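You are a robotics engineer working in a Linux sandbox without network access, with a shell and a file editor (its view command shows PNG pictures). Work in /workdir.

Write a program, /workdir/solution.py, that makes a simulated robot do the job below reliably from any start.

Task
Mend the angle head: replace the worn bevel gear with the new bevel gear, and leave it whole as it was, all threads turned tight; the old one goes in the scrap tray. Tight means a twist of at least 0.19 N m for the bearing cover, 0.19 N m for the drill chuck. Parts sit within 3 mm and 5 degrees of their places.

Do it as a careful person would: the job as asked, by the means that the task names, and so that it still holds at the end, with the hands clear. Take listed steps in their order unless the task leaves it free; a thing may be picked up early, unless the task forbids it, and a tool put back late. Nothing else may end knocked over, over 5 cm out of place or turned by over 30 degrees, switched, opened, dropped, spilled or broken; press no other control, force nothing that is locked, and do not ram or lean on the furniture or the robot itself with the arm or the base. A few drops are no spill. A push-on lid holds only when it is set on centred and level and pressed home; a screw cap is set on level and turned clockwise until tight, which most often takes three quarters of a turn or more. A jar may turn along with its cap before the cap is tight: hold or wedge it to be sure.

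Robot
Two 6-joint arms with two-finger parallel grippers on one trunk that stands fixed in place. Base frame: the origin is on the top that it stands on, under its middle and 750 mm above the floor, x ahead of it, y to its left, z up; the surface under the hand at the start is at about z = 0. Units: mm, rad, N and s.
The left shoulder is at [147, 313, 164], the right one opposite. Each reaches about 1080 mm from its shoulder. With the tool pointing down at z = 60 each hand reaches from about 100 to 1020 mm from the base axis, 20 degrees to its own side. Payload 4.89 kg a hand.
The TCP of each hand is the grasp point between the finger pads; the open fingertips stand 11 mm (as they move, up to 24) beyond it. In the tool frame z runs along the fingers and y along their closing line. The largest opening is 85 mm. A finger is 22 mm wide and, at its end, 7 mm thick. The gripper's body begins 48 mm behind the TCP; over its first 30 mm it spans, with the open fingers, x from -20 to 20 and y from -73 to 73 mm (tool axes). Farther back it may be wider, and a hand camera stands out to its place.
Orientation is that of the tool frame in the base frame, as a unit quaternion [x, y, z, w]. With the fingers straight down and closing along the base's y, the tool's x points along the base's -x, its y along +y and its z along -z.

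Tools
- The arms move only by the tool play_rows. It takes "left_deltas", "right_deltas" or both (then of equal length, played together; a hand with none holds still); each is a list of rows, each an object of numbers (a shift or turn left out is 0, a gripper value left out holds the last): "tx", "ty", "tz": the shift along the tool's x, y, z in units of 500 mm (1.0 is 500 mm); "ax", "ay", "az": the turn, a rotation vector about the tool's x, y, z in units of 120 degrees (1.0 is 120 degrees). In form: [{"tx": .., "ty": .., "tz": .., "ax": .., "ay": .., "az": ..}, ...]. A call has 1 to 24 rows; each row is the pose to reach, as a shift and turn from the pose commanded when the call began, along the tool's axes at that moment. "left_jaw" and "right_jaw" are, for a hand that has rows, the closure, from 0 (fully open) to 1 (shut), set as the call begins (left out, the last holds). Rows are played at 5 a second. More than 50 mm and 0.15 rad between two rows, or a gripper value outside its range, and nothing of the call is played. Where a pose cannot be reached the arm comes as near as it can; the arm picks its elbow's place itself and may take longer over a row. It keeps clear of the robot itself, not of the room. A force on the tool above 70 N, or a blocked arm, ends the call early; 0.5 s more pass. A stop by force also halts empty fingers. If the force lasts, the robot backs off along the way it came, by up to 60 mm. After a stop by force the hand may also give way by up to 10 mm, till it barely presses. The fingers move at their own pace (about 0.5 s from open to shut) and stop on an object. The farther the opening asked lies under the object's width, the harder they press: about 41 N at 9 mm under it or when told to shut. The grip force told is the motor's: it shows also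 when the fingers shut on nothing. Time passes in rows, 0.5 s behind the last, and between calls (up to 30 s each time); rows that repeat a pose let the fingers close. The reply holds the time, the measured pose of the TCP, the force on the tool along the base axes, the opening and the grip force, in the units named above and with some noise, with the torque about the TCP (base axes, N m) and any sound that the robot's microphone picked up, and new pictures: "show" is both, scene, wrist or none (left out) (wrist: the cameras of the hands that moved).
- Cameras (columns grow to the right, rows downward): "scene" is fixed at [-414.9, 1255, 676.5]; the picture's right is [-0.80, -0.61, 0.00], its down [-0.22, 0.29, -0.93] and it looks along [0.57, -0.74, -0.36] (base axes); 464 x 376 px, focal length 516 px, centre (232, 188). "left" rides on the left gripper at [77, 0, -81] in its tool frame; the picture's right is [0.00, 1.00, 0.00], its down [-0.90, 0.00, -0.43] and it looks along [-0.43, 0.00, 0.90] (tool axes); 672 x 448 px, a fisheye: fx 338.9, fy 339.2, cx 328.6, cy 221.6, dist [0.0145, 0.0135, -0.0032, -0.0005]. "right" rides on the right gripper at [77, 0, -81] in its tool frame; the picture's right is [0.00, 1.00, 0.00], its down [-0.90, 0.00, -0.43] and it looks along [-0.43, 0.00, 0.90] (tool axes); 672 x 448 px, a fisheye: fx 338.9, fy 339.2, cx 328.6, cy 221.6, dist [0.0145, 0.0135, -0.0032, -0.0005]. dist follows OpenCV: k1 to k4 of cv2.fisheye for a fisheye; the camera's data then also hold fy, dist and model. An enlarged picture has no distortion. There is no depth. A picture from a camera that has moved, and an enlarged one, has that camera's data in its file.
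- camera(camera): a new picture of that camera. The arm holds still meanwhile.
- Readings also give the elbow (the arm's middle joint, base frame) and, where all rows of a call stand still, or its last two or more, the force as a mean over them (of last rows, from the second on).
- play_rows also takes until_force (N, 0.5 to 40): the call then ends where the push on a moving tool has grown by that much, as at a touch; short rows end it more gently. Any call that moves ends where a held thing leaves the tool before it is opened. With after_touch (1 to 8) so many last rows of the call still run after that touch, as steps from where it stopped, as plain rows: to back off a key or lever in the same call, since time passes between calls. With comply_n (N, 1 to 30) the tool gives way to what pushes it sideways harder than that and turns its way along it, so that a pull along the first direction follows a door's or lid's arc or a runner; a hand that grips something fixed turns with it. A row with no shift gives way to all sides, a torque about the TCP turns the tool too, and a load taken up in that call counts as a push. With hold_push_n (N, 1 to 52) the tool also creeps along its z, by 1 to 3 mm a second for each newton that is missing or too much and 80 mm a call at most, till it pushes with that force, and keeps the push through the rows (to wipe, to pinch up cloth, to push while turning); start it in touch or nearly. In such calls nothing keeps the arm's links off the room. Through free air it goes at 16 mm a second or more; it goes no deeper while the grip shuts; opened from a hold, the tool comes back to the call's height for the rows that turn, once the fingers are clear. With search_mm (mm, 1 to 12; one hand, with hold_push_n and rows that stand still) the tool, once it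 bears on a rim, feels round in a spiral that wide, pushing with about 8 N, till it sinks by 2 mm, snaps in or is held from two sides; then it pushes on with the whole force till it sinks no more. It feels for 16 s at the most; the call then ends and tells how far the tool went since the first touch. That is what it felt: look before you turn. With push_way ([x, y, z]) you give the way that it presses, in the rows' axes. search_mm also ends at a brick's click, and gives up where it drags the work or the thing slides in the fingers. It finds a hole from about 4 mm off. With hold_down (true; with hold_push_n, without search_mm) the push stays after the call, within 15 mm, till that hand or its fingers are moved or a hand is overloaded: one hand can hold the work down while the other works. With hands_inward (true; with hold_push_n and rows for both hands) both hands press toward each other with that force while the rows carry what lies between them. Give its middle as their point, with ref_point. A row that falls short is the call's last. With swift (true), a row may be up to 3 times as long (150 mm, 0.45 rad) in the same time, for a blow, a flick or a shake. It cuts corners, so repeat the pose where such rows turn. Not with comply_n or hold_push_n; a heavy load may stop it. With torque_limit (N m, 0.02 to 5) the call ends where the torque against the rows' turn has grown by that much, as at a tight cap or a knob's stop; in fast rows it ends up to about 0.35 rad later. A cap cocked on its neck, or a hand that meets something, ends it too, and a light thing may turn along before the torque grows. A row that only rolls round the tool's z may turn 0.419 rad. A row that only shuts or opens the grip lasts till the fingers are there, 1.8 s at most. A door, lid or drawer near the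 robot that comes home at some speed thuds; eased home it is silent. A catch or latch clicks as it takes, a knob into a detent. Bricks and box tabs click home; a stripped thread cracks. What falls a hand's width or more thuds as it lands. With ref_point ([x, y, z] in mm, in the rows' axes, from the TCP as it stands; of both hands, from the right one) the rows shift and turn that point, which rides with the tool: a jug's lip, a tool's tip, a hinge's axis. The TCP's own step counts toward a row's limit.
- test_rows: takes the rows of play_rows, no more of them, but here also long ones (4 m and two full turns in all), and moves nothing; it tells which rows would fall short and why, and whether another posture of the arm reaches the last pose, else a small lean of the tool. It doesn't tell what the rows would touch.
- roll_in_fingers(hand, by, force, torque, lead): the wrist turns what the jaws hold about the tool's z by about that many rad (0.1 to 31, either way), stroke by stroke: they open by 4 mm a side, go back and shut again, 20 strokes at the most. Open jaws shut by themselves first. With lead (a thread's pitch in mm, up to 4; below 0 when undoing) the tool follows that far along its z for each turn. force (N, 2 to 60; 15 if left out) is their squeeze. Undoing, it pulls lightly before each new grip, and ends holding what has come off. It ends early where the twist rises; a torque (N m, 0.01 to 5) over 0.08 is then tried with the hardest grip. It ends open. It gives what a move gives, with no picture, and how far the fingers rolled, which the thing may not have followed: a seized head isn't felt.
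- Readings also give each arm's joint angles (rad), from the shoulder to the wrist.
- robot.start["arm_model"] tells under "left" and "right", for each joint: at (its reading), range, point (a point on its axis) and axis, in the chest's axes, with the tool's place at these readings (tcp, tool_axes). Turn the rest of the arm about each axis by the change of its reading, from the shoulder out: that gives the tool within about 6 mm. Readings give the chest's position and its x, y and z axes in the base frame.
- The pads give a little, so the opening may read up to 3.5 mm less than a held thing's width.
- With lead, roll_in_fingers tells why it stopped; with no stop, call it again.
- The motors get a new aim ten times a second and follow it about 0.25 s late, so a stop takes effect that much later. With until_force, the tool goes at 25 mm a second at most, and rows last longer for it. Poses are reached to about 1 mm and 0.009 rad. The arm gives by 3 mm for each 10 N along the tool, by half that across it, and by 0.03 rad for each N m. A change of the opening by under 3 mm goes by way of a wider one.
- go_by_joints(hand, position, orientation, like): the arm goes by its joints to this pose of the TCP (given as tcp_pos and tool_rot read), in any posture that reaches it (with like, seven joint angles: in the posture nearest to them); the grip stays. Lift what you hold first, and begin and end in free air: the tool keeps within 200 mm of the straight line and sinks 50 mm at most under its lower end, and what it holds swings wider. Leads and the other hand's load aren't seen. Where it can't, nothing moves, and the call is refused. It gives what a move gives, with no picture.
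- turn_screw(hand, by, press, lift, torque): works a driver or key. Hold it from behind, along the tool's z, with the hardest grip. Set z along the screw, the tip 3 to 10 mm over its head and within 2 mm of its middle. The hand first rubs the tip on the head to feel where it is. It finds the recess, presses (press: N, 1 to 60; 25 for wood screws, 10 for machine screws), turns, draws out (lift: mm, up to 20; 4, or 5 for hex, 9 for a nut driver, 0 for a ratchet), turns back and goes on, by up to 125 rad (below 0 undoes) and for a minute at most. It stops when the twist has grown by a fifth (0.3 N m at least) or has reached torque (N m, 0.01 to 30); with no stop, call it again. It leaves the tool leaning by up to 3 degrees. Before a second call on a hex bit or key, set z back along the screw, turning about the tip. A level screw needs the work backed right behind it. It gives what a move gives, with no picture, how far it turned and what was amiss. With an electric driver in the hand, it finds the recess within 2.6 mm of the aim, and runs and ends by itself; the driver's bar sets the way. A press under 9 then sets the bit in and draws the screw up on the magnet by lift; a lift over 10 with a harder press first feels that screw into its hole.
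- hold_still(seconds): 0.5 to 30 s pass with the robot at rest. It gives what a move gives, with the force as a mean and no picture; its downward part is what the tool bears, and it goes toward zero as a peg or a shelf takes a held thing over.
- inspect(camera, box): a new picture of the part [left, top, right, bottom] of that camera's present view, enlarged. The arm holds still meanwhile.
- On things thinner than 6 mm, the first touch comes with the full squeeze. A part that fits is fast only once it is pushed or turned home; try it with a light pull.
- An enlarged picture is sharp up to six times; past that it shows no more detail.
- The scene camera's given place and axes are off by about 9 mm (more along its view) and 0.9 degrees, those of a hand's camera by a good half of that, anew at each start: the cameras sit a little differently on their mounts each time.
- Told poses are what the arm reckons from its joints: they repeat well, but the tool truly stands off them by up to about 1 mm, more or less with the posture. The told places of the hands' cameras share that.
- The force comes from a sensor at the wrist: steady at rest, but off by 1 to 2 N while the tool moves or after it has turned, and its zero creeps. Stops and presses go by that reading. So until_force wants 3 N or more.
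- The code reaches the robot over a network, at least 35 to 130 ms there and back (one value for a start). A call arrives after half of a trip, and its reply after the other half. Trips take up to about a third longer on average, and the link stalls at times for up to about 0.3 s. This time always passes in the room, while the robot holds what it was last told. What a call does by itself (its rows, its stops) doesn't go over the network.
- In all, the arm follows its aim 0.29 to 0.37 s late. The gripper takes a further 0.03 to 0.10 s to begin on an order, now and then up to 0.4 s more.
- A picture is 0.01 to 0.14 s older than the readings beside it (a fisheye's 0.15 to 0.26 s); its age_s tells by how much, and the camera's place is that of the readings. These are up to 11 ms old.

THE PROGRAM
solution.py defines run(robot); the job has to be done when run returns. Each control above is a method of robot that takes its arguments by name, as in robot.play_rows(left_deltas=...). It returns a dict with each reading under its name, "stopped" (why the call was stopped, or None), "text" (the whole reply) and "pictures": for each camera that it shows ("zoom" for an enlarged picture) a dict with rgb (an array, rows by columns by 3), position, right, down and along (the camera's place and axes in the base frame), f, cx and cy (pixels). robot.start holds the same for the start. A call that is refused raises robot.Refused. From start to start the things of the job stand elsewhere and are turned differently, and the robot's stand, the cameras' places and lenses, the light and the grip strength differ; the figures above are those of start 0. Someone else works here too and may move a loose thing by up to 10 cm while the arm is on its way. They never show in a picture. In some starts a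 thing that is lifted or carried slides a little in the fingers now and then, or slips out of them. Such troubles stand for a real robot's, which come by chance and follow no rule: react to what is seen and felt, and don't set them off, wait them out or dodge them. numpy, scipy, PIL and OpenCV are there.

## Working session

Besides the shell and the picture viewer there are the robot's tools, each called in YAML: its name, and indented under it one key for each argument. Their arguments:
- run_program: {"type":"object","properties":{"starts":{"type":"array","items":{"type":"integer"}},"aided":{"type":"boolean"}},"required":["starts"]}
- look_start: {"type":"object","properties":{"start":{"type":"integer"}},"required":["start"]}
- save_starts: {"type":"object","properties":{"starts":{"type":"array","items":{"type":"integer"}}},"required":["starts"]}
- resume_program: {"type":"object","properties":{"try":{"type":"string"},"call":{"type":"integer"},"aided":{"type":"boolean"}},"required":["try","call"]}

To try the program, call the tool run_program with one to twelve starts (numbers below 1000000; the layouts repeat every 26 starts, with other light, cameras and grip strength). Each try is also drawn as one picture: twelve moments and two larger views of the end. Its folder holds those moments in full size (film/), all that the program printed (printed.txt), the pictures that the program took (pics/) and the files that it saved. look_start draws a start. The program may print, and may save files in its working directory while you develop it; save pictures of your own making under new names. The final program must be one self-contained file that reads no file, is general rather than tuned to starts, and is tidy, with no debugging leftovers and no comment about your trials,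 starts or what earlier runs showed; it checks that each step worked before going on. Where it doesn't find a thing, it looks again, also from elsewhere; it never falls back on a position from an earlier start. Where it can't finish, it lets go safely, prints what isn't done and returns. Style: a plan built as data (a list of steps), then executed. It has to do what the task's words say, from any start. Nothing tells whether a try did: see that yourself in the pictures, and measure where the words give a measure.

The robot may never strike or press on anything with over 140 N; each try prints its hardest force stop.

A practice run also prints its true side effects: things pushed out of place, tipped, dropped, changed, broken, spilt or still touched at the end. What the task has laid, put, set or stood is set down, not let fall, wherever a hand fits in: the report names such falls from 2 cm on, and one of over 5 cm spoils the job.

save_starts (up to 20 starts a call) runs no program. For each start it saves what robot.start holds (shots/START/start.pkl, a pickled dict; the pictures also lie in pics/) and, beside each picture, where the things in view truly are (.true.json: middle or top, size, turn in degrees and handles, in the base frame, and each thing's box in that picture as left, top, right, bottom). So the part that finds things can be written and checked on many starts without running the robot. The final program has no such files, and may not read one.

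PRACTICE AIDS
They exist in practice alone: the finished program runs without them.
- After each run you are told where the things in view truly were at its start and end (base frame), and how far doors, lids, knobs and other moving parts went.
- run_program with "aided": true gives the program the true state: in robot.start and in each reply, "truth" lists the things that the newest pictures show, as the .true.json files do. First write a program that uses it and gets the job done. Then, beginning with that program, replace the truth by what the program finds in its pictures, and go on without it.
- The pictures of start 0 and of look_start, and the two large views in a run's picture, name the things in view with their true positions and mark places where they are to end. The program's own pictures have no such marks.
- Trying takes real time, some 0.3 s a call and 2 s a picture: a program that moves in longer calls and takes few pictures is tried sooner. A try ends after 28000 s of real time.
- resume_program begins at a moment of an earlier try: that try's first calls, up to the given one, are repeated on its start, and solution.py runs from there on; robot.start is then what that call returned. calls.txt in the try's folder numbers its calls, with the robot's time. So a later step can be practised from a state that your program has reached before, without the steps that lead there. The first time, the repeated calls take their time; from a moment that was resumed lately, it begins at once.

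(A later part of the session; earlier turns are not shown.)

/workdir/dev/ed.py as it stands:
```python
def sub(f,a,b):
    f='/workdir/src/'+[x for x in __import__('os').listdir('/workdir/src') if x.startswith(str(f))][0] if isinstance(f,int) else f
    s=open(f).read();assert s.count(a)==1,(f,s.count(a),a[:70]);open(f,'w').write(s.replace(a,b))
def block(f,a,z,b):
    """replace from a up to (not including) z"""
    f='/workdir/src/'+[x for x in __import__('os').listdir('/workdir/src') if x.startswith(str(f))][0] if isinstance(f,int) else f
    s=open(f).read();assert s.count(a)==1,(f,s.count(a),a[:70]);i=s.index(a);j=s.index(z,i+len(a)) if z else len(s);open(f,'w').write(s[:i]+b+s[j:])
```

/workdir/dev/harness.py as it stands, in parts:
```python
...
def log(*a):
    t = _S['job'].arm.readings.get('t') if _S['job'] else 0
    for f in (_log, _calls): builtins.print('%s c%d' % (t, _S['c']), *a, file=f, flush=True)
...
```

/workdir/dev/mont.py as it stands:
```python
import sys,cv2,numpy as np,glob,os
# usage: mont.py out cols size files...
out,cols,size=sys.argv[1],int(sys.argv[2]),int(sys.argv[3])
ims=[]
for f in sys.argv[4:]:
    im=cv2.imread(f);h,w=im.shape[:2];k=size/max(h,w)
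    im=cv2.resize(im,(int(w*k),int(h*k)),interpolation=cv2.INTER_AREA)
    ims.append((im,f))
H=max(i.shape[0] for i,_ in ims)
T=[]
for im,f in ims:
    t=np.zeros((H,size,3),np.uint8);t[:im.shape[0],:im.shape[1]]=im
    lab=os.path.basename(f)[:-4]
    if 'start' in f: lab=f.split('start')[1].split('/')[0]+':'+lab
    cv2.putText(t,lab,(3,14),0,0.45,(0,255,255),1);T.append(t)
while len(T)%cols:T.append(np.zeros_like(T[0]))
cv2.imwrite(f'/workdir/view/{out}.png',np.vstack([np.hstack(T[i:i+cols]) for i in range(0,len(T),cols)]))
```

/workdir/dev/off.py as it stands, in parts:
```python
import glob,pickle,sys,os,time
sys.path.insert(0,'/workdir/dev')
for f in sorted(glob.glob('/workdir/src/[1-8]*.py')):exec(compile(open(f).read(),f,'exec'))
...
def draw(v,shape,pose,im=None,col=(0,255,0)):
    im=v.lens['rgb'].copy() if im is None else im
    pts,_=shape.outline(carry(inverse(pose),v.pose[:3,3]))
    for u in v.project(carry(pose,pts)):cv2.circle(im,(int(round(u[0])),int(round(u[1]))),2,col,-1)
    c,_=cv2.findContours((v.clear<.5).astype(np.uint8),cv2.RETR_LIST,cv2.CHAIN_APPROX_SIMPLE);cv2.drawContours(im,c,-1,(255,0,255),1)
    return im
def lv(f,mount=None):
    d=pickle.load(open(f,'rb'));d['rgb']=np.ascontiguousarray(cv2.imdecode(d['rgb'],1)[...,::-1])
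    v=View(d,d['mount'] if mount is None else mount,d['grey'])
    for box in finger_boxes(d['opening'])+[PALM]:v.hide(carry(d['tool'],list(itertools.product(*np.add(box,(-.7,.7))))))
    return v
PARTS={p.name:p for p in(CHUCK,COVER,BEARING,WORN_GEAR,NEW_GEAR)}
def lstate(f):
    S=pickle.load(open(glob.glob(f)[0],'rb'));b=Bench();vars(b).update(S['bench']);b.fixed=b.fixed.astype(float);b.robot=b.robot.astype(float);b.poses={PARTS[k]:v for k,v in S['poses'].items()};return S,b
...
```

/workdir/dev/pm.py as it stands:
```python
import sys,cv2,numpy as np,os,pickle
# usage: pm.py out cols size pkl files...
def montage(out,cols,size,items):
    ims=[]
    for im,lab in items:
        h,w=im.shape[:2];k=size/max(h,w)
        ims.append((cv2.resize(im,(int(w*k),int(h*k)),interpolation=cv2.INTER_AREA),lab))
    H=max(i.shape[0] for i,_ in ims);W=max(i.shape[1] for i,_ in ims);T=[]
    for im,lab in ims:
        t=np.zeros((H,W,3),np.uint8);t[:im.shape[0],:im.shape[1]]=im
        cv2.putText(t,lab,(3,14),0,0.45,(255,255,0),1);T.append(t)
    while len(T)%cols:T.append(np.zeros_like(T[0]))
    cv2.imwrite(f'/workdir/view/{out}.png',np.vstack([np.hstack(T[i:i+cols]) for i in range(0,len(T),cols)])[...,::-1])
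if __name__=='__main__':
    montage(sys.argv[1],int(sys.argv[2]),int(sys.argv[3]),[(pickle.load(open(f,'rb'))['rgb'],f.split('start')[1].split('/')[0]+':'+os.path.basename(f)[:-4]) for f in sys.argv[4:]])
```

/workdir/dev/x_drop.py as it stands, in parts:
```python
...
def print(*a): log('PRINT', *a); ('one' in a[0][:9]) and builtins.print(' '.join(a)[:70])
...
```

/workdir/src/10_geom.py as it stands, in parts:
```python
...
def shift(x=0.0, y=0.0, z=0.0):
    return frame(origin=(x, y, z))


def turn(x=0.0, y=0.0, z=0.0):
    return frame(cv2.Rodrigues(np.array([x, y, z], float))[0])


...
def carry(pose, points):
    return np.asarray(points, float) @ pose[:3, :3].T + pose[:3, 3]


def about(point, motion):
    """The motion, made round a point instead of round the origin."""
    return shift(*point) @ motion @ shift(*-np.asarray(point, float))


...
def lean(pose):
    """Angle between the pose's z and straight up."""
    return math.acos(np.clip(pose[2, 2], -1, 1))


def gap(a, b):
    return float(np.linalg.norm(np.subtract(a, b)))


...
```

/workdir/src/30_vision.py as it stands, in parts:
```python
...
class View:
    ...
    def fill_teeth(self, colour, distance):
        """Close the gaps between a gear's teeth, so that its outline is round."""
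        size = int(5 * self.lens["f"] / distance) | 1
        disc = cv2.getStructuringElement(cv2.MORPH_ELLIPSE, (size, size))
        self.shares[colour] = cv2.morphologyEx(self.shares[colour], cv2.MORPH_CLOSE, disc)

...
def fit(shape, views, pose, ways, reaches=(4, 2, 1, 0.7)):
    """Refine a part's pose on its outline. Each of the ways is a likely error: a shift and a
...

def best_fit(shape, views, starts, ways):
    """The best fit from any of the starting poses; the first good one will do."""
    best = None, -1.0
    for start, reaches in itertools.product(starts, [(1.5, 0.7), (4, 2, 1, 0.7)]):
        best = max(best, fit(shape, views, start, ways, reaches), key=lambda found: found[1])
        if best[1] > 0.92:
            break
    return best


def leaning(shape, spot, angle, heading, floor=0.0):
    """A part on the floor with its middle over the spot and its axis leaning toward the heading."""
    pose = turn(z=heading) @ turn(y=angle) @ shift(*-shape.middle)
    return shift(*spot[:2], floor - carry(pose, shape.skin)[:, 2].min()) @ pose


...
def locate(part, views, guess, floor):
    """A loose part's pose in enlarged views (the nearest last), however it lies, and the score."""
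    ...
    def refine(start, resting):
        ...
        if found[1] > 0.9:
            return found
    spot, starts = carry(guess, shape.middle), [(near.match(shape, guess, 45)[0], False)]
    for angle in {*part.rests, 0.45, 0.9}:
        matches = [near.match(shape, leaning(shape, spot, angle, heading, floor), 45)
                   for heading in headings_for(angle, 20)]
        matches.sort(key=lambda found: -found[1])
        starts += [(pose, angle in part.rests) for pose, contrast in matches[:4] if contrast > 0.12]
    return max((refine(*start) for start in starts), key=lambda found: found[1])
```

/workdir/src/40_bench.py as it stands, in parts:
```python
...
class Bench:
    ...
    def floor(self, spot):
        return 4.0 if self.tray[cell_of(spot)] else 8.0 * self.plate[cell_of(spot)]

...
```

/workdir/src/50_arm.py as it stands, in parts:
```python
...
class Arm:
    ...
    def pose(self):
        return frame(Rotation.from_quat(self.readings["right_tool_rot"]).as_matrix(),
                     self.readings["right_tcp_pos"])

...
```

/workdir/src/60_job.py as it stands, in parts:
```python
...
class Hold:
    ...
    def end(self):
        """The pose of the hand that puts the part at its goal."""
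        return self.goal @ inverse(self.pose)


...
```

run_program:
  starts: [263,267,269,270,273,276,277,274]
  aided: true

```text
start 263: the program ran to its end; ended at 305 s after 196 calls; force stops 0; side effects: none; picture: runs/018_start263/film.png
truly, at the start (base frame, mm): new bevel gear middle [213.0, 279.0, 12.0], turned 134.0 degrees; bearing cover middle [222.0, 460.0, 66.0], turned -90.0 degrees; drill chuck middle [222.0, 460.0, 116.0], turned -90.0 degrees; head scrap top [222.0, 70.0, 4.0], turned -92.0 degrees; leaflet middle [524.0, 580.0, 133.0], turned -77.0 degrees; scrap tray middle [222.0, 70.0, 14.0], turned -92.0 degrees
truly, at the end (base frame, mm): new bevel gear middle [213.0, 279.0, 12.0], turned 134.0 degrees; ball bearing middle [222.0, 460.0, 75.0], turned -90.0 degrees; bearing cover middle [257.0, 301.0, 24.0], turned 30.0 degrees; drill chuck middle [293.0, 316.0, 28.0], turned -139.0 degrees; worn bevel gear middle [222.0, 460.0, 58.0], turned -90.0 degrees; head scrap top [222.0, 70.0, 4.0], turned -92.0 degrees; scrap tray middle [222.0, 70.0, 14.0], turned -92.0 degrees
Not done: take the bearing cover off and stand it aside; take the ball

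start 267: the program ran to its end; ended at 321 s after 261 calls; force stops 0; side effects: head cover on the floor; head chuck is still touched; picture: runs/018_start267/film.png
truly, at the start (base frame, mm): new bevel gear middle [221.0, 196.0, 12.0], turned 66.0 degrees; bearing cover middle [222.0, 360.0, 66.0], turned -90.0 degrees; drill chuck middle [222.0, 360.0, 116.0], turned -90.0 degrees; head scrap top [222.0, -30.0, 4.0], turned -92.0 degrees
truly, at the end (base frame, mm): new bevel gear middle [221.0, 196.0, 12.0], turned 66.0 degrees; ball bearing middle [222.0, 360.0, 75.0], turned -90.0 degrees; bearing cover middle [-220.0, 398.0, -725.0], turned -141.0 degrees; drill chuck middle [16.0, 71.0, 27.0], turned -56.0 degrees; worn bevel gear middle [222.0, 360.0, 58.0], turned -90.0 degrees; head scrap top [222.0, -30.0, 4.0], turned -92.0 degrees; scrap tray middle [222.0, -30.0, 14.0], turned -92.0 degrees; leaflet middle [535.0, 394.0, 133.0], turned -108.0 degrees
Not done: take the bearing cover off and stand it aside; take the ball

start 269: the program ran to its end; ended at 254 s after 210 calls; force stops 0; side effects: head scrap was pushed out of place; picture: runs/018_start269/film.png
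truly, at the start (base frame, mm): new bevel gear middle [259.0, 362.0, 12.0], turned 55.0 degrees; bearing cover middle [222.0, 460.0, 66.0], turned -90.0 degrees; drill chuck middle [222.0, 460.0, 116.0], turned -90.0 degrees; head scrap top [278.0, 240.0, 4.0], turned -11.0 degrees; leaflet middle [514.0, 499.0, 133.0], turned -80.0 degrees; scrap tray middle [278.0, 240.0, 14.0], turned -11.0 degrees
truly, at the end (base frame, mm): new bevel gear middle [264.0, 360.0, 12.0], turned 60.0 degrees; bearing cover middle [222.0, 460.0, 66.0], turned -90.0 degrees; drill chuck middle [709.0, -40.0, 19.0], turned 176.0 degrees; head scrap top [293.0, 66.0, 4.0], turned -3.0 degrees; scrap tray middle [293.0, 66.0, 14.0], turned -3.0 degrees
Not done: take the drill chuck off and stand it aside; take the bearin

start 270: the program ran to its end; ended at 444 s after 304 calls; force stops 0; side effects: head worn gear was dropped, not set down; picture: runs/018_start270/film.png
truly, at the start (base frame, mm): new bevel gear middle [192.0, 204.0, 12.0], turned -12.0 degrees; bearing cover middle [222.0, 360.0, 66.0], turned -90.0 degrees; drill chuck middle [222.0, 360.0, 116.0], turned -90.0 degrees; head scrap top [222.0, -30.0, 4.0], turned -92.0 degrees; leaflet middle [507.0, 429.0, 133.0], turned -82.0 degrees; scrap tray middle [222.0, -30.0, 14.0], turned -92.0 degrees
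truly, at the end (base frame, mm): new bevel gear middle [189.0, 203.0, 12.0], turned -14.0 degrees; ball bearing middle [141.0, 129.0, 6.0], turned -90.0 degrees; bearing cover middle [388.0, 92.0, 21.0], turned -104.0 degrees; drill chuck middle [283.0, 210.0, 28.0], turned 99.0 degrees; worn bevel gear middle [250.0, 41.0, 15.0], turned -149.0 degrees; head scrap top [220.0, -42.0, 4.0], turned -94.0 degrees; leaflet middle [507.0, 429.0, 133.0], turned -82.0 degrees; scrap tray middle [220.0, -42.0, 14.0], turned -94.0 degrees
Not done: have the worn bevel gear in the scrap tray; put the new beve

start 273: the program ran to its end; ended at 237 s after 210 calls; force stops 0; side effects: none; picture: runs/018_start273/film.png
truly, at the start (base frame, mm): new bevel gear middle [197.0, 89.0, 12.0], turned 121.0 degrees; bearing cover middle [222.0, 360.0, 66.0], turned -90.0 degrees; drill chuck middle [222.0, 360.0, 116.0], turned -90.0 degrees; head scrap top [130.0, 244.0, 4.0], turned -89.0 degrees; leaflet middle [546.0, 372.0, 133.0], turned -98.0 degrees; scrap tray middle [130.0, 244.0, 14.0], turned -89.0 degrees
truly, at the end (base frame, mm): new bevel gear middle [197.0, 89.0, 12.0], turned 121.0 degrees; bearing cover middle [222.0, 360.0, 66.0], turned -90.0 degrees; drill chuck middle [239.0, 78.0, 19.0], turned -15.0 degrees; head scrap top [130.0, 244.0, 4.0], turned -89.0 degrees; scrap tray middle [130.0, 244.0, 14.0], turned -89.0 degrees; leaflet middle [546.0, 372.0, 133.0], turned -98.0 degrees
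Not done: take the drill chuck off and stand it aside; take the bearin

start 276: the program ran to its end; ended at 443 s after 303 calls; force stops 0; side effects: none; picture: runs/018_start276/film.png
truly, at the start (base frame, mm): new bevel gear middle [288.0, 339.0, 12.0], turned 74.0 degrees; bearing cover middle [222.0, 460.0, 66.0], turned -90.0 degrees; drill chuck middle [222.0, 460.0, 116.0], turned -90.0 degrees; head scrap top [242.0, 195.0, 4.0], turned -58.0 degrees; leaflet middle [511.0, 515.0, 133.0], turned -76.0 degrees; scrap tray middle [242.0, 195.0, 14.0], turned -58.0 degrees
truly, at the end (base frame, mm): new bevel gear middle [280.0, 273.0, 15.0], turned -165.0 degrees; ball bearing middle [199.0, 212.0, 10.0], turned -92.0 degrees; bearing cover middle [303.0, 1.0, 21.0], turned 104.0 degrees; drill chuck middle [198.0, 316.0, 28.0], turned 120.0 degrees; worn bevel gear middle [243.0, 182.0, 16.0], turned -96.0 degrees; head scrap top [241.0, 188.0, 4.0], turned -60.0 degrees; scrap tray middle [241.0, 188.0, 14.0], turned -60.0 degrees
Not done: put the new bevel gear on the spindle; put the ball bearing

start 277: the program ran to its end; ended at 246 s after 206 calls; force stops 0; side effects: none; picture: runs/018_start277/film.png
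truly, at the start (base frame, mm): new bevel gear middle [194.0, 355.0, 12.0], turned -1.0 degrees; bearing cover middle [222.0, 460.0, 66.0], turned -90.0 degrees; drill chuck middle [222.0, 460.0, 116.0], turned -90.0 degrees; head scrap top [199.0, 159.0, 4.0], turned -49.0 degrees; leaflet middle [506.0, 360.0, 133.0], turned -109.0 degrees
truly, at the end (base frame, mm): new bevel gear middle [194.0, 355.0, 12.0], turned -1.0 degrees; bearing cover middle [222.0, 460.0, 66.0], turned -90.0 degrees; drill chuck middle [174.0, 1034.0, 19.0], turned -99.0 degrees; head scrap top [199.0, 159.0, 4.0], turned -49.0 degrees; scrap tray middle [199.0, 159.0, 14.0], turned -49.0 degrees; leaflet middle [506.0, 360.0, 133.0], turned -109.0 degrees
Not done: take the drill chuck off and stand it aside; take the bearin

start 274: the program ran to its end; ended at 709 s after 451 calls; force stops 0; side effects: none; picture: runs/018_start274/film.png
truly, at the start (base frame, mm): new bevel gear middle [203.0, 316.0, 12.0], turned -1.0 degrees; bearing cover middle [222.0, 510.0, 66.0], turned -90.0 degrees; drill chuck middle [222.0, 510.0, 116.0], turned -90.0 degrees; head scrap top [286.0, 216.0, 4.0], turned 8.0 degrees; leaflet middle [470.0, 629.0, 133.0], turned -94.0 degrees
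truly, at the end (base frame, mm): new bevel gear middle [222.0, 510.0, 58.0], turned -28.0 degrees; ball bearing middle [162.0, 418.0, 6.0], turned -71.0 degrees; bearing cover middle [138.0, 253.0, 21.0], turned -117.0 degrees; drill chuck middle [259.0, 384.0, 28.0], turned -44.0 degrees; worn bevel gear middle [298.0, 217.0, 16.0], turned -105.0 degrees; head scrap top [286.0, 216.0, 4.0], turned 8.0 degrees; scrap tray middle [286.0, 216.0, 14.0], turned 8.0 degrees
Not done: put the ball bearing on the spindle; put the bearing cover o
```

```bash
cd /workdir; cat > dev/drops.py <<'E'
import sys,re,glob,collections
for d in sorted(glob.glob('runs/%s_*'%sys.argv[1])):
    L=open(d+'/log.txt').read().split('\n');print('==',d)
    for i,l in enumerate(L):
        if ' DROP ' in l or 'slipped' in l or 'left the tool' in l:
            j=next((k for k in range(i,len(L)) if ' STEP ' in L[k]),len(L));t=next((x.split('TRUE')[1][:-5] for x in L[i:j] if 'measure' in x and 'TRUE' in x),'?')
            sb=collections.Counter(x.split(': ',1)[1][:48] for x in L[i+1:j] if 'PRINT Setb' in x and 'by the test' not in x)
            print(' ',re.sub('axis.*|PRINT Setback in','',l)[:90],'->',t,'%.0fs'%(float(L[min(j,len(L)-2)].split()[0])-float(l.split()[0])),dict(sb) or '')
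E
python3 dev/drops.py 018
```

```text
== runs/018_start263
  149.4 c94 DROP drill chuck from [248.9 407.   96.8]  ->  [272.0, 285.0, 19.0] ln90 35s 
  279.7 c174 DROP bearing cover from [244.5 403.2 124.9]  ->  [257.0, 301.0, 24.0] ln107 24s {"the hand can't get a useful hold of the bearing ": 4}
== runs/018_start267
  139.6 c88 DROP drill chuck from [198.9 324.9 116.4]  ->  [16.0, 71.0, 27.0] ln162 21s 
  256.1 c170 DROP bearing cover from [205.1 334.8 124.3]  ->  [-220.0, 398.0, -725.0] ln107 63s {"the bearing cover isn't to be found": 4}
== runs/018_start269
  145.4 c90 DROP drill chuck from [223.2 450.6 137. ]  ->  [709.0, -40.0, 19.0] ln90 107s {"the drill chuck isn't to be found": 4}
== runs/018_start270
  152.0 c94 DROP drill chuck from [241.6 311.5 100. ]  ->  [255.0, 244.0, 19.0] ln90 52s 
  297.4 c191 DROP bearing cover from [225.9 328.8 124.2]  ->  [270.0, 58.0, 24.0] ln107 43s 
  365.8 c235 DROP ball bearing from [225.4 334.4 119.7]  ->  [228.0, 241.0, 15.0] ln90 32s 
  419.1 c278 DROP worn bevel gear from [222.3 335.5 114.4]  ->  [250.0, 41.0, 15.0] ln124 24s {"the hand can't get a useful hold of the worn bev": 4}
== runs/018_start273
  140.9 c90 DROP drill chuck from [228.8 332.1 123.4]  ->  [239.0, 78.0, 19.0] ln90 95s {"the drill chuck isn't to be found": 4}
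== runs/018_start274
  280.2 c147  'take the drill chuck off and stand it aside': the drill chuck slipped out of  ->  [222.0, 510.0, 120.0] ln0 54s 
  303.4 c166 DROP drill chuck from [223.6 508.8 145.7]  ->  [222.0, 510.0, 120.0] ln0 30s 
  514.5 c281 DROP bearing cover from [198.3 323.   84.4]  ->  [197.0, 326.0, 28.0] ln17 33s 
  569.7 c324 DROP ball bearing from [291.  452.1 105.3]  ->  [162.0, 418.0, 6.0] ln0 8s 
  624.8 c374  'put the new bevel gear on the spindle': the new bevel gear slipped out of the ->  [207.0, 313.0, 12.0] ln0 65s 
  647.2 c393 DROP new bevel gear from [227.  442.8 103.8]  ->  [213.0, 416.0, 12.0] ln0 43s 
== runs/018_start276
  142.7 c90 DROP drill chuck from [223.5 433.4 122.9]  ->  [162.0, 306.0, 19.0] ln90 40s 
  270.7 c170 DROP bearing cover from [222.1 439.5 124.4]  ->  [261.0, 376.0, 24.0] ln108 48s 
  341.5 c214 DROP ball bearing from [196.9 221.   90.2]  ->  [197.0, 221.0, 10.0] ln0 6s 
  366.0 c236 DROP worn bevel gear from [223.6 444.8 116.8]  ->  [317.0, 220.0, 12.0] ln0 34s 
  416.8 c279 DROP new bevel gear from [231.  442.6 120.5]  ->  [280.0, 273.0, 15.0] ln125 25s {"the hand can't get a useful hold of the new beve": 4}
== runs/018_start277
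  138.9 c86  'take the drill chuck off and stand it aside': the drill chuck slipped out of t ->  [174.0, 1034.0, 19.0] ln90 106s {"the drill chuck isn't to be found": 4}
```

```bash
cd /workdir; grep "slipped" -B8 -A2 runs/018_start277/moves.txt | cut -c1-150;  grep "slipped" -B5 -A1 runs/018_start274/moves.txt | cut -c1-150; grep "DROP" -A14 runs/018_start273/log.txt | cut -c1-150; grep "DROP drill" -A8 runs/018_start267/log.txt | cut -c1-170; grep "DROP drill" -B4 -A3 runs/018_start269/moves.txt | cut -c1-170
```

```text
127.4 c78 measure v12 drill chuck  fit 0.98 [222.4 460.1 119.3] ln0 hd0 TRUE [222.0, 460.0, 120.0] ln0 0.1s
127.4 c78 hold 37 55 [222.2 459.1 128.4] hd-1.83 tl0.09 -> [276.  318.   27.4] ln0 hd-126 [275.5 317.1  36.5] hd-2.09 tl0.09 0.2s
128.8 c80 1 [222.2 459.1 179.8] hd-1.83 tl0.11 F [2.2, 0.8, -1.1] T [-0.08, 0.31, 0.04] w 54.7 0.1 
131.9 c81 12 [222.  459.  128.1] hd-1.83 tl0.09 F [-0.3, 0.0, 0.6] T [-0.01, -0.05, 0.01] w 54.7 0.1 
133.0 c82 1 [221.9 459.  128.5] hd-1.82 tl0.09 F [-0.7, -0.1, 1.2] T [-0.03, -0.06, 0.0] w 36.8 38.2 
135.3 c83 8 [222.  459.1 142.3] hd-1.82 tl0.09 F [0.3, -0.3, -2.3] T [0.07, 0.05, -0.01] w 36.8 38.2 
136.5 c84 3 [221.7 459.1 181.4] hd-1.82 tl0.11 F [-0.2, 0.1, 0.2] T [0.0, -0.02, -0.01] w 25.0 0.0 
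138.9 c86 2 [221.8 459.  181.6] hd-1.83 tl0.11 F [0.1, -0.3, -0.2] T [0.05, 0.04, 0.01] w 54.7 0.1 
138.9 c86 PRINT Setback in 'take the drill chuck off and stand it aside': the drill chuck slipped out of the fingers
139.9 c87 1 [221.8 459.  181.6] hd-1.83 tl0.11 F [0.1, -0.2, -0.3] T [0.05, 0.03, 0.01] w 60.2 0.1 
140.8 c88 1 [222.2 459.1 182.8] hd-1.83 tl0.11 F [0.2, -0.1, -0.2] T [0.03, 0.05, 0.02] w 60.2 0.1 
273.1 c142 12 [221.9 507.2 128.1] hd-1.83 tl0.26 F [-0.4, 0.2, 0.5] T [-0.05, -0.04, -0.01] w 55.8 0.0 
274.2 c143 1 [221.8 507.2 128.3] hd-1.83 tl0.26 F [-1.0, -0.4, 0.5] T [0.0, -0.07, -0.01] w 36.7 40.9 
276.5 c144 8 [221.9 507.5 142.1] hd-1.83 tl0.26 F [0.5, 0.0, -1.9] T [0.01, 0.07, 0.0] w 36.7 40.7 
277.8 c145 3 [222.2 507.4 183.4] hd-1.83 tl0.28 F [0.0, 0.3, -0.3] T [-0.02, 0.01, -0.01] w 24.5 0.0 
280.2 c147 2 [222.1 507.4 183.1] hd-1.83 tl0.28 F [0.4, 0.0, -0.2] T [0.02, 0.06, 0.0] w 55.8 0.1 
280.2 c147 PRINT Setback in 'take the drill chuck off and stand it aside': the drill chuck slipped out of the fingers
281.3 c148 1 [222.2 507.3 183.1] hd-1.83 tl0.28 F [0.1, 0.2, 0.1] T [-0.03, 0.03, -0.01] w 60.5 0.1 
--
618.9 c369 12 [203.1 314.7  37.9] hd-2.06 tl0.27 F [-0.4, 0.1, 0.4] T [-0.02, -0.05, -0.01] w 39.4 0.1 
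620.0 c370 1 [203.1 314.8  38.1] hd-2.06 tl0.26 F [-0.7, 0.3, -0.1] T [0.01, -0.08, -0.01] w 22.1 40.8 
621.6 c371 4 [203.2 314.6  45.9] hd-2.06 tl0.26 F [0.4, 0.2, -1.2] T [-0.02, 0.03, 0.0] w 22.1 40.6 
622.5 c372 1 [203.3 314.9  58.7] hd-2.06 tl0.26 F [-0.1, 0.2, 0.1] T [-0.03, -0.01, -0.01] w 22.1 0.1 
624.8 c374 2 [203.3 314.8  58.5] hd-2.06 tl0.26 F [0.1, 0.0, -0.1] T [0.0, 0.01, 0.0] w 39.4 0.1 
624.8 c374 PRINT Setback in 'put the new bevel gear on the spindle': the new bevel gear slipped out of the fingers
626.0 c375 1 [203.3 314.8  58.5] hd-2.06 tl0.26 F [0.0, 0.4, 0.3] T [-0.06, 0.0, -0.02] w 48.3 0.0 
140.9 c90 DROP drill chuck from [228.8 332.1 123.4] axis [222.1 360. ]
140.9 c90 PRINT Setback in 'take the drill chuck off and stand it aside': dropped by the test
146.8 c96 measure v14 drill chuck far loc 0.02 [174.6 276.   27.4] ln0 hd0 TRUE [239.0, 78.0, 19.0] ln90 0.5s
146.8 c97 measure v15 drill chuck far loc 0.01 [271.4 328.9  29.7] ln45 hd-88 TRUE [239.0, 78.0, 19.0] ln90 0.6s
146.8 c98 measure v16 drill chuck far loc 0.00 [288.  381.   35.4] ln0 hd0 TRUE [239.0, 78.0, 19.0] ln90 1.1s
146.8 c99 measure v17 drill chuck far loc 0.53 [232.1  77.4  13.1] ln96 hd70 TRUE [239.0, 78.0, 19.0] ln90 0.9s
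146.8 c100 measure v18 drill chuck far loc 0.07 [115.6 356.7  18.8] ln90 hd147 TRUE [239.0, 78.0, 19.0] ln90 0.9s
146.8 c101 measure v19 drill chuck far loc 0.04 [176.8 190.9  31.4] ln0 hd0 TRUE [239.0, 78.0, 19.0] ln90 0.7s
153.3 c105 measure v21 drill chuck far loc 0.01 [173.8 267.7  27.4] ln0 hd0 TRUE [239.0, 78.0, 19.0] ln90 0.5s
153.3 c106 measure v22 drill chuck far loc 0.13 [244.9 333.5  18.8] ln90 hd71 TRUE [239.0, 78.0, 19.0] ln90 1.0s
153.3 c107 measure v23 drill chuck far loc 0.00 [288.  387.   35.4] ln0 hd0 TRUE [239.0, 78.0, 19.0] ln90 1.2s
153.3 c108 measure v24 drill chuck far loc 0.00 [222.1 360.  116.9] ln0 hd0 TRUE [239.0, 78.0, 19.0] ln90 1.2s
153.3 c109 measure v25 drill chuck far loc 0.34 [246.7  76.9  16.7] ln87 hd75 TRUE [239.0, 78.0, 19.0] ln90 1.0s
153.3 c110 measure v26 drill chuck far loc 0.03 [147.5 179.8  31.4] ln0 hd0 TRUE [239.0, 78.0, 19.0] ln90 0.5s
161.3 c114 measure v28 drill chuck far loc 0.01 [175.4 283.6  27.4] ln0 hd0 TRUE [239.0, 78.0, 19.0] ln90 0.5s
139.6 c88 DROP drill chuck from [198.9 324.9 116.4] axis [222.6 360. ]
139.6 c88 PRINT Setback in 'take the drill chuck off and stand it aside': dropped by the test
145.6 c94 measure v14 drill chuck far loc 0.16 [114.1 360.5  18.8] ln90 hd103 TRUE [16.0, 71.0, 27.0] ln162 0.8s
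145.6 c95 measure v15 drill chuck far loc 0.00 [170.3 282.1  27.4] ln0 hd0 TRUE [16.0, 71.0, 27.0] ln162 0.5s
145.6 c96 measure v16 drill chuck far loc 0.00 [288.  378.   35.4] ln0 hd0 TRUE [16.0, 71.0, 27.0] ln162 1.1s
145.6 c97 measure v17 drill chuck far loc 0.54 [17.4 69.6 30.7] ln8 hd-76 TRUE [16.0, 71.0, 27.0] ln162 1.1s
145.6 c98 measure v18 drill chuck far loc 0.27 [ 21.  -15.   29.1] ln18 hd28 TRUE [16.0, 71.0, 27.0] ln162 1.0s
145.6 c99 measure v19 drill chuck far loc 0.02 [278.8 -78.7  31.4] ln0 hd0 TRUE [16.0, 71.0, 27.0] ln162 0.5s
152.8 c103 measure v21 drill chuck far loc 0.20 [115.6 357.8  18.8] ln90 hd130 TRUE [16.0, 71.0, 27.0] ln162 0.8s
141.7 c86 3 [222.6 459.  182.3] hd-1.84 tl0.10 F [-0.1, 0.0, -2.3] T [0.01, -0.01, -0.02] w 36.6 39.8 
142.9 c88 1 [222.9 449.  173.5] hd-1.84 tl0.11 F [-0.5, 0.0, -2.2] T [-0.01, -0.06, 0.0] w 36.6 40.2 
144.3 c89 3 [224.5 407.7 139.8] hd-1.84 tl0.11 F [-0.1, 0.5, 0.2] T [-0.08, 0.01, 0.0] w 44.8 0.0 
145.4 c90 1 [224.5 407.8 139.8] hd-1.83 tl0.10 F [-0.3, 0.1, -0.4] T [-0.02, -0.04, -0.01] w 24.8 0.0 
145.4 c90 DROP drill chuck from [223.2 450.6 137. ] axis [223.  459.8]
145.4 c90 PRINT Setback in 'take the drill chuck off and stand it aside': dropped by the test
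146.9 c91 2 [224.4 407.9 139.8] hd-1.83 tl0.10 F [-0.1, -0.2, -0.4] T [0.02, 0.01, 0.0] w 54.8 0.1 
148.2 c92 3 [224.5 407.7 183.3] hd-1.83 tl0.10 F [-0.1, 0.1, -0.6] T [-0.01, -0.02, -0.03] w 54.8 0.1 
```

```bash
cd /workdir; python3 dev/mont.py a 4 450 runs/018_start273/o017* runs/018_start273/o025* runs/018_start267/o017* $(ls runs/018_start263/o*|tail -1) $(ls runs/018_start270/o*|tail -1) $(ls runs/018_start276/o*|tail -1) $(ls runs/018_start274/o*|tail -1) runs/017_start274/o016*; grep -h measure runs/018*/log.txt | grep -E "TRUE.*ln[1-9][0-9]" | awk '{s=0; for(i=1;i<=NF;i++) if($i=="loc")s=$(i+1); if (s>0.45) print}' | cut -d' ' -f4- | cut -c1-110 | awk 'NR%2'
```

```text
v14 drill chuck far loc 0.99 [271.7 283.9  18.8] ln90 hd121 TRUE [272.0, 285.0, 19.0] ln90 1.0s
v22 bearing cover far loc 0.99 [256.5 299.8  24.5] ln107 hd101 TRUE [257.0, 301.0, 24.0] ln107 1.1s
v26 bearing cover far loc 0.91 [256.9 299.9  25.4] ln107 hd101 TRUE [257.0, 301.0, 24.0] ln107 1.1s
v17 drill chuck far loc 0.54 [17.4 69.6 30.7] ln8 hd-76 TRUE [16.0, 71.0, 27.0] ln162 1.1s
v25 drill chuck far loc 0.58 [15.  70.4 27.4] ln0 hd0 TRUE [16.0, 71.0, 27.0] ln162 1.2s
v62 bearing cover far loc 0.47 [-60.1 -70.   24.5] ln107 hd91 TRUE [-220.0, 398.0, -725.0] ln107 1.2s
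v15 drill chuck far loc 0.51 [254.4 241.7  26.8] ln50 hd-94 TRUE [255.0, 244.0, 19.0] ln90 1.1s
v22 drill chuck far loc 0.48 [252.6 245.7  18.8] ln90 hd166 TRUE [255.0, 244.0, 19.0] ln90 1.0s
v25 drill chuck far loc 0.58 [293.8 377.9  26.8] ln90 hd1 TRUE [255.0, 244.0, 19.0] ln90 1.1s
v29 drill chuck  loc 0.97 [254.5 243.8  18.8] ln90 hd-99 TRUE [255.0, 244.0, 19.0] ln90 1.4s
v37 bearing cover  loc 0.81 [269.3  57.8  23.6] ln107 hd-143 TRUE [270.0, 58.0, 24.0] ln107 1.5s
v45 ball bearing  loc 1.00 [227.1 240.6  15. ] ln90 hd144 TRUE [228.0, 241.0, 15.0] ln90 1.3s
v57 worn bevel gear far loc 0.88 [249.3  40.3  15.6] ln127 hd129 TRUE [250.0, 41.0, 15.0] ln124 1.3s
v63 worn bevel gear far loc 0.86 [249.3  40.4  15.6] ln127 hd130 TRUE [250.0, 41.0, 15.0] ln124 1.1s
v37 drill chuck far loc 0.52 [231.7  77.2  15. ] ln99 hd72 TRUE [239.0, 78.0, 19.0] ln90 1.0s
v80 drill chuck far loc 0.55 [231.3  79.7  21.4] ln85 hd-108 TRUE [239.0, 78.0, 19.0] ln90 0.9s
v25 bearing cover far loc 0.92 [196.7 326.4  27.6] ln17 hd123 TRUE [197.0, 326.0, 28.0] ln17 1.1s
v16 drill chuck far loc 0.99 [161.8 306.3  18.8] ln90 hd-22 TRUE [162.0, 306.0, 19.0] ln90 1.1s
v24 bearing cover far loc 0.91 [260.3 376.7  24.5] ln107 hd-5 TRUE [261.0, 376.0, 24.0] ln108 1.0s
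v49 new bevel gear far loc 0.79 [280.8 273.8  15.6] ln127 hd-42 TRUE [280.0, 273.0, 15.0] ln125 1.2s
v52 new bevel gear far loc 0.81 [280.8 273.8  15.6] ln127 hd-41 TRUE [280.0, 273.0, 15.0] ln125 1.2s
v56 new bevel gear far loc 0.80 [281.  274.   15.6] ln127 hd-44 TRUE [280.0, 273.0, 15.0] ln125 1.1s
```

View /workdir/view/a.png

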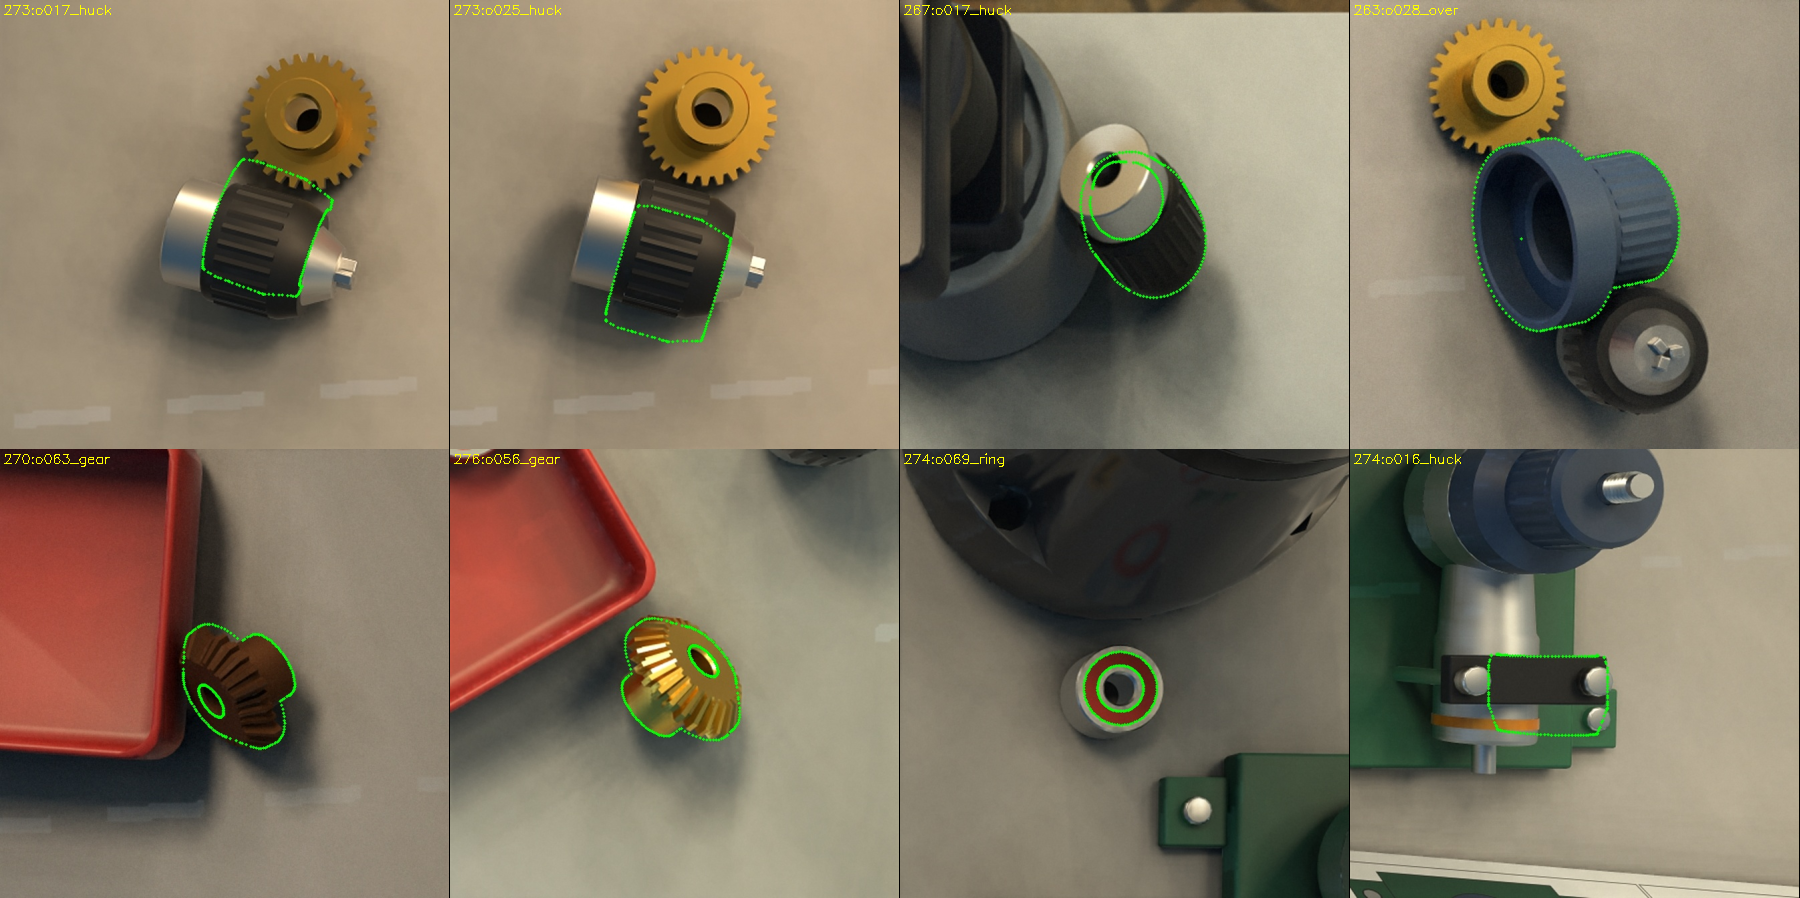

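```bash
cd /workdir; cat > /tmp/e.py <<'E'
import sys; sys.path.insert(0,'/workdir/dev')
from ed import *
sub(30,'''    return max((refine(*start) for start in starts), key=lambda found: found[1])
''','''    pose, score = best(refine(*start) for start in starts)
    if not 0.25 < score < 0.9:
        return pose, score
    # A shadow can draw the match aside, and a part can look much the same end for end.
    return best([(pose, score)] + [
        refine(pose @ about(shape.middle, shift(y=aside) @ turn(y=flip)), False)
        for aside in (-10, -5, 0, 5, 10) for flip in (0, math.pi)])
''')
block(30,"def best_fit(","def leaning(",'''def best(fits):
    return max(fits, key=lambda found: found[1])


def best_fit(shape, views, starts, ways):
    """The best fit from any of the starting poses; the first good one will do."""
    fits = []
    for start, reaches in itertools.product(starts, [(1.5, 0.7), (4, 2, 1, 0.7)]):
        fits.append(fit(shape, views, start, ways, reaches))
        if fits[-1][1] > 0.92:
            break
    return best(fits)


''')
E
python3 /tmp/e.py; cat > dev/tloc.py <<'E'
"""re-run locate on logged views that show a fallen part: tloc.py runglob"""
import sys,re; sys.path.insert(0,'/workdir/dev')
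from off import *
it=[];seen=set()
for d in sorted(glob.glob('runs/'+sys.argv[1])):
    S,b=lstate(d+'/state04*')
    for l in open(d+'/log.txt'):
        m=re.search(r'measure v(\d+) (\D+?) (far )?\s*loc (\d\.\d\d) .*?\[([^\[]*)\] .*TRUE (\[.*\]) ln(\d+)',l)
        if not m or int(m[7])<10:continue
        p=PARTS[m[2].strip()];c=np.array(m[5].split(),float);t=np.array(eval(m[6]))
        if gap(c,t)>30:continue
        v=lv(f'{d}/v{int(m[1]):03d}.pkl');key=(d,p.name,*(t//8),*(v.pose[:3,3]//40))
        if key in seen:continue
        seen.add(key)
        if 'gear' in p.name:v.fill_teeth(p.shape.colour,gap(c,v.pose[:3,3]))
        t0=time.time();T,s=locate(p,[v],leaning(p.shape,c,0,0,b.floor(t)),b.floor(t))
        print(d[-8:],m[1],p.name,m[3],m[4],'-> %.2f'%s,(carry(T,p.shape.middle)-t).round(1),'ln %.0f/%s'%(math.degrees(lean(T)),m[7]),'%.1fs'%(time.time()-t0))
        if s<.8:it+=[(draw(v,p.shape,T),d[-3:]+' '+m[1]),(np.uint8(255*np.dstack([v.shares[p.shape.colour]]*3)),'')]
if it:montage('a',6,300,it[:24])
E
python3 dev/tloc.py '018*'
```

```text
start263 14 drill chuck far  0.99 -> 0.99 [-0.3 -1.1 -0.2] ln 90/90 0.8s
start263 15 drill chuck None 1.00 -> 1.00 [-0.4 -0.9 -0.2] ln 90/90 0.9s
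start263 22 bearing cover far  0.99 -> 0.94 [-0.5 -1.3  0.5] ln 107/107 0.9s
start267 17 drill chuck far  0.54 -> 0.86 [ 3.1 -0.6  5.4] ln 164/162 1.6s
start267 25 drill chuck far  0.58 -> 0.60 [-1.5 -0.4  0.4] ln 0/162 1.5s
start267 31 drill chuck far  0.62 -> 0.91 [ 3.3 -0.3  3.5] ln 164/162 1.6s
start270 14 drill chuck far  0.56 -> 0.57 [-3.7 -1.3 -0.2] ln 90/90 1.5s
start270 21 drill chuck far  0.57 -> 0.61 [-0.6  2.3 -3.1] ln 79/90 1.6s
start270 28 drill chuck far  0.99 -> 1.00 [-1.   0.3 -0.2] ln 90/90 1.5s
start270 29 drill chuck None 0.97 -> 0.97 [-0.6 -0.3 -0.2] ln 90/90 0.9s
start270 36 bearing cover far  0.96 -> 0.97 [-0.8  0.1  0.5] ln 107/107 1.0s
start270 37 bearing cover None 0.81 -> 0.68 [10.2 14.1  0.5] ln 107/107 1.4s
start270 44 ball bearing far  1.00 -> 1.00 [-0.7 -0.8  0. ] ln 90/90 0.5s
start270 45 ball bearing None 1.00 -> 0.93 [-3.3  1.2 -8.8] ln 0/90 0.0s
start270 54 worn bevel gear far  0.86 -> 0.87 [-0.7 -1.   0.6] ln 127/124 1.5s
start273 17 drill chuck far  0.53 -> 0.52 [-6.9 -0.6 -5.9] ln 96/90 1.7s
start273 25 drill chuck far  0.34 -> 0.49 [ 2.3 -0.2 -0.2] ln 90/90 1.8s
start273 32 drill chuck far  0.35 -> 0.88 [ 1.  -0.2 -0.2] ln 90/90 1.7s
start274 25 bearing cover far  0.92 -> 0.92 [-0.3  0.4 -0.4] ln 17/17 1.1s
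start274 26 bearing cover None 0.92 -> 0.92 [ 0.   0.2 -0.7] ln 17/17 1.1s
start276 16 drill chuck far  0.99 -> 0.99 [-0.2  0.3 -0.2] ln 90/90 1.1s
start276 17 drill chuck None 1.00 -> 1.00 [ 0.7  1.4 -0.2] ln 90/90 0.9s
start276 24 bearing cover far  0.91 -> 0.92 [-0.7  0.8  0.5] ln 107/108 1.0s
start276 25 bearing cover None 0.76 -> 0.79 [-2.7  0.  -1.9] ln 108/108 1.5s
start276 49 new bevel gear far  0.79 -> 0.81 [1.  1.  0.6] ln 127/125 1.5s
```

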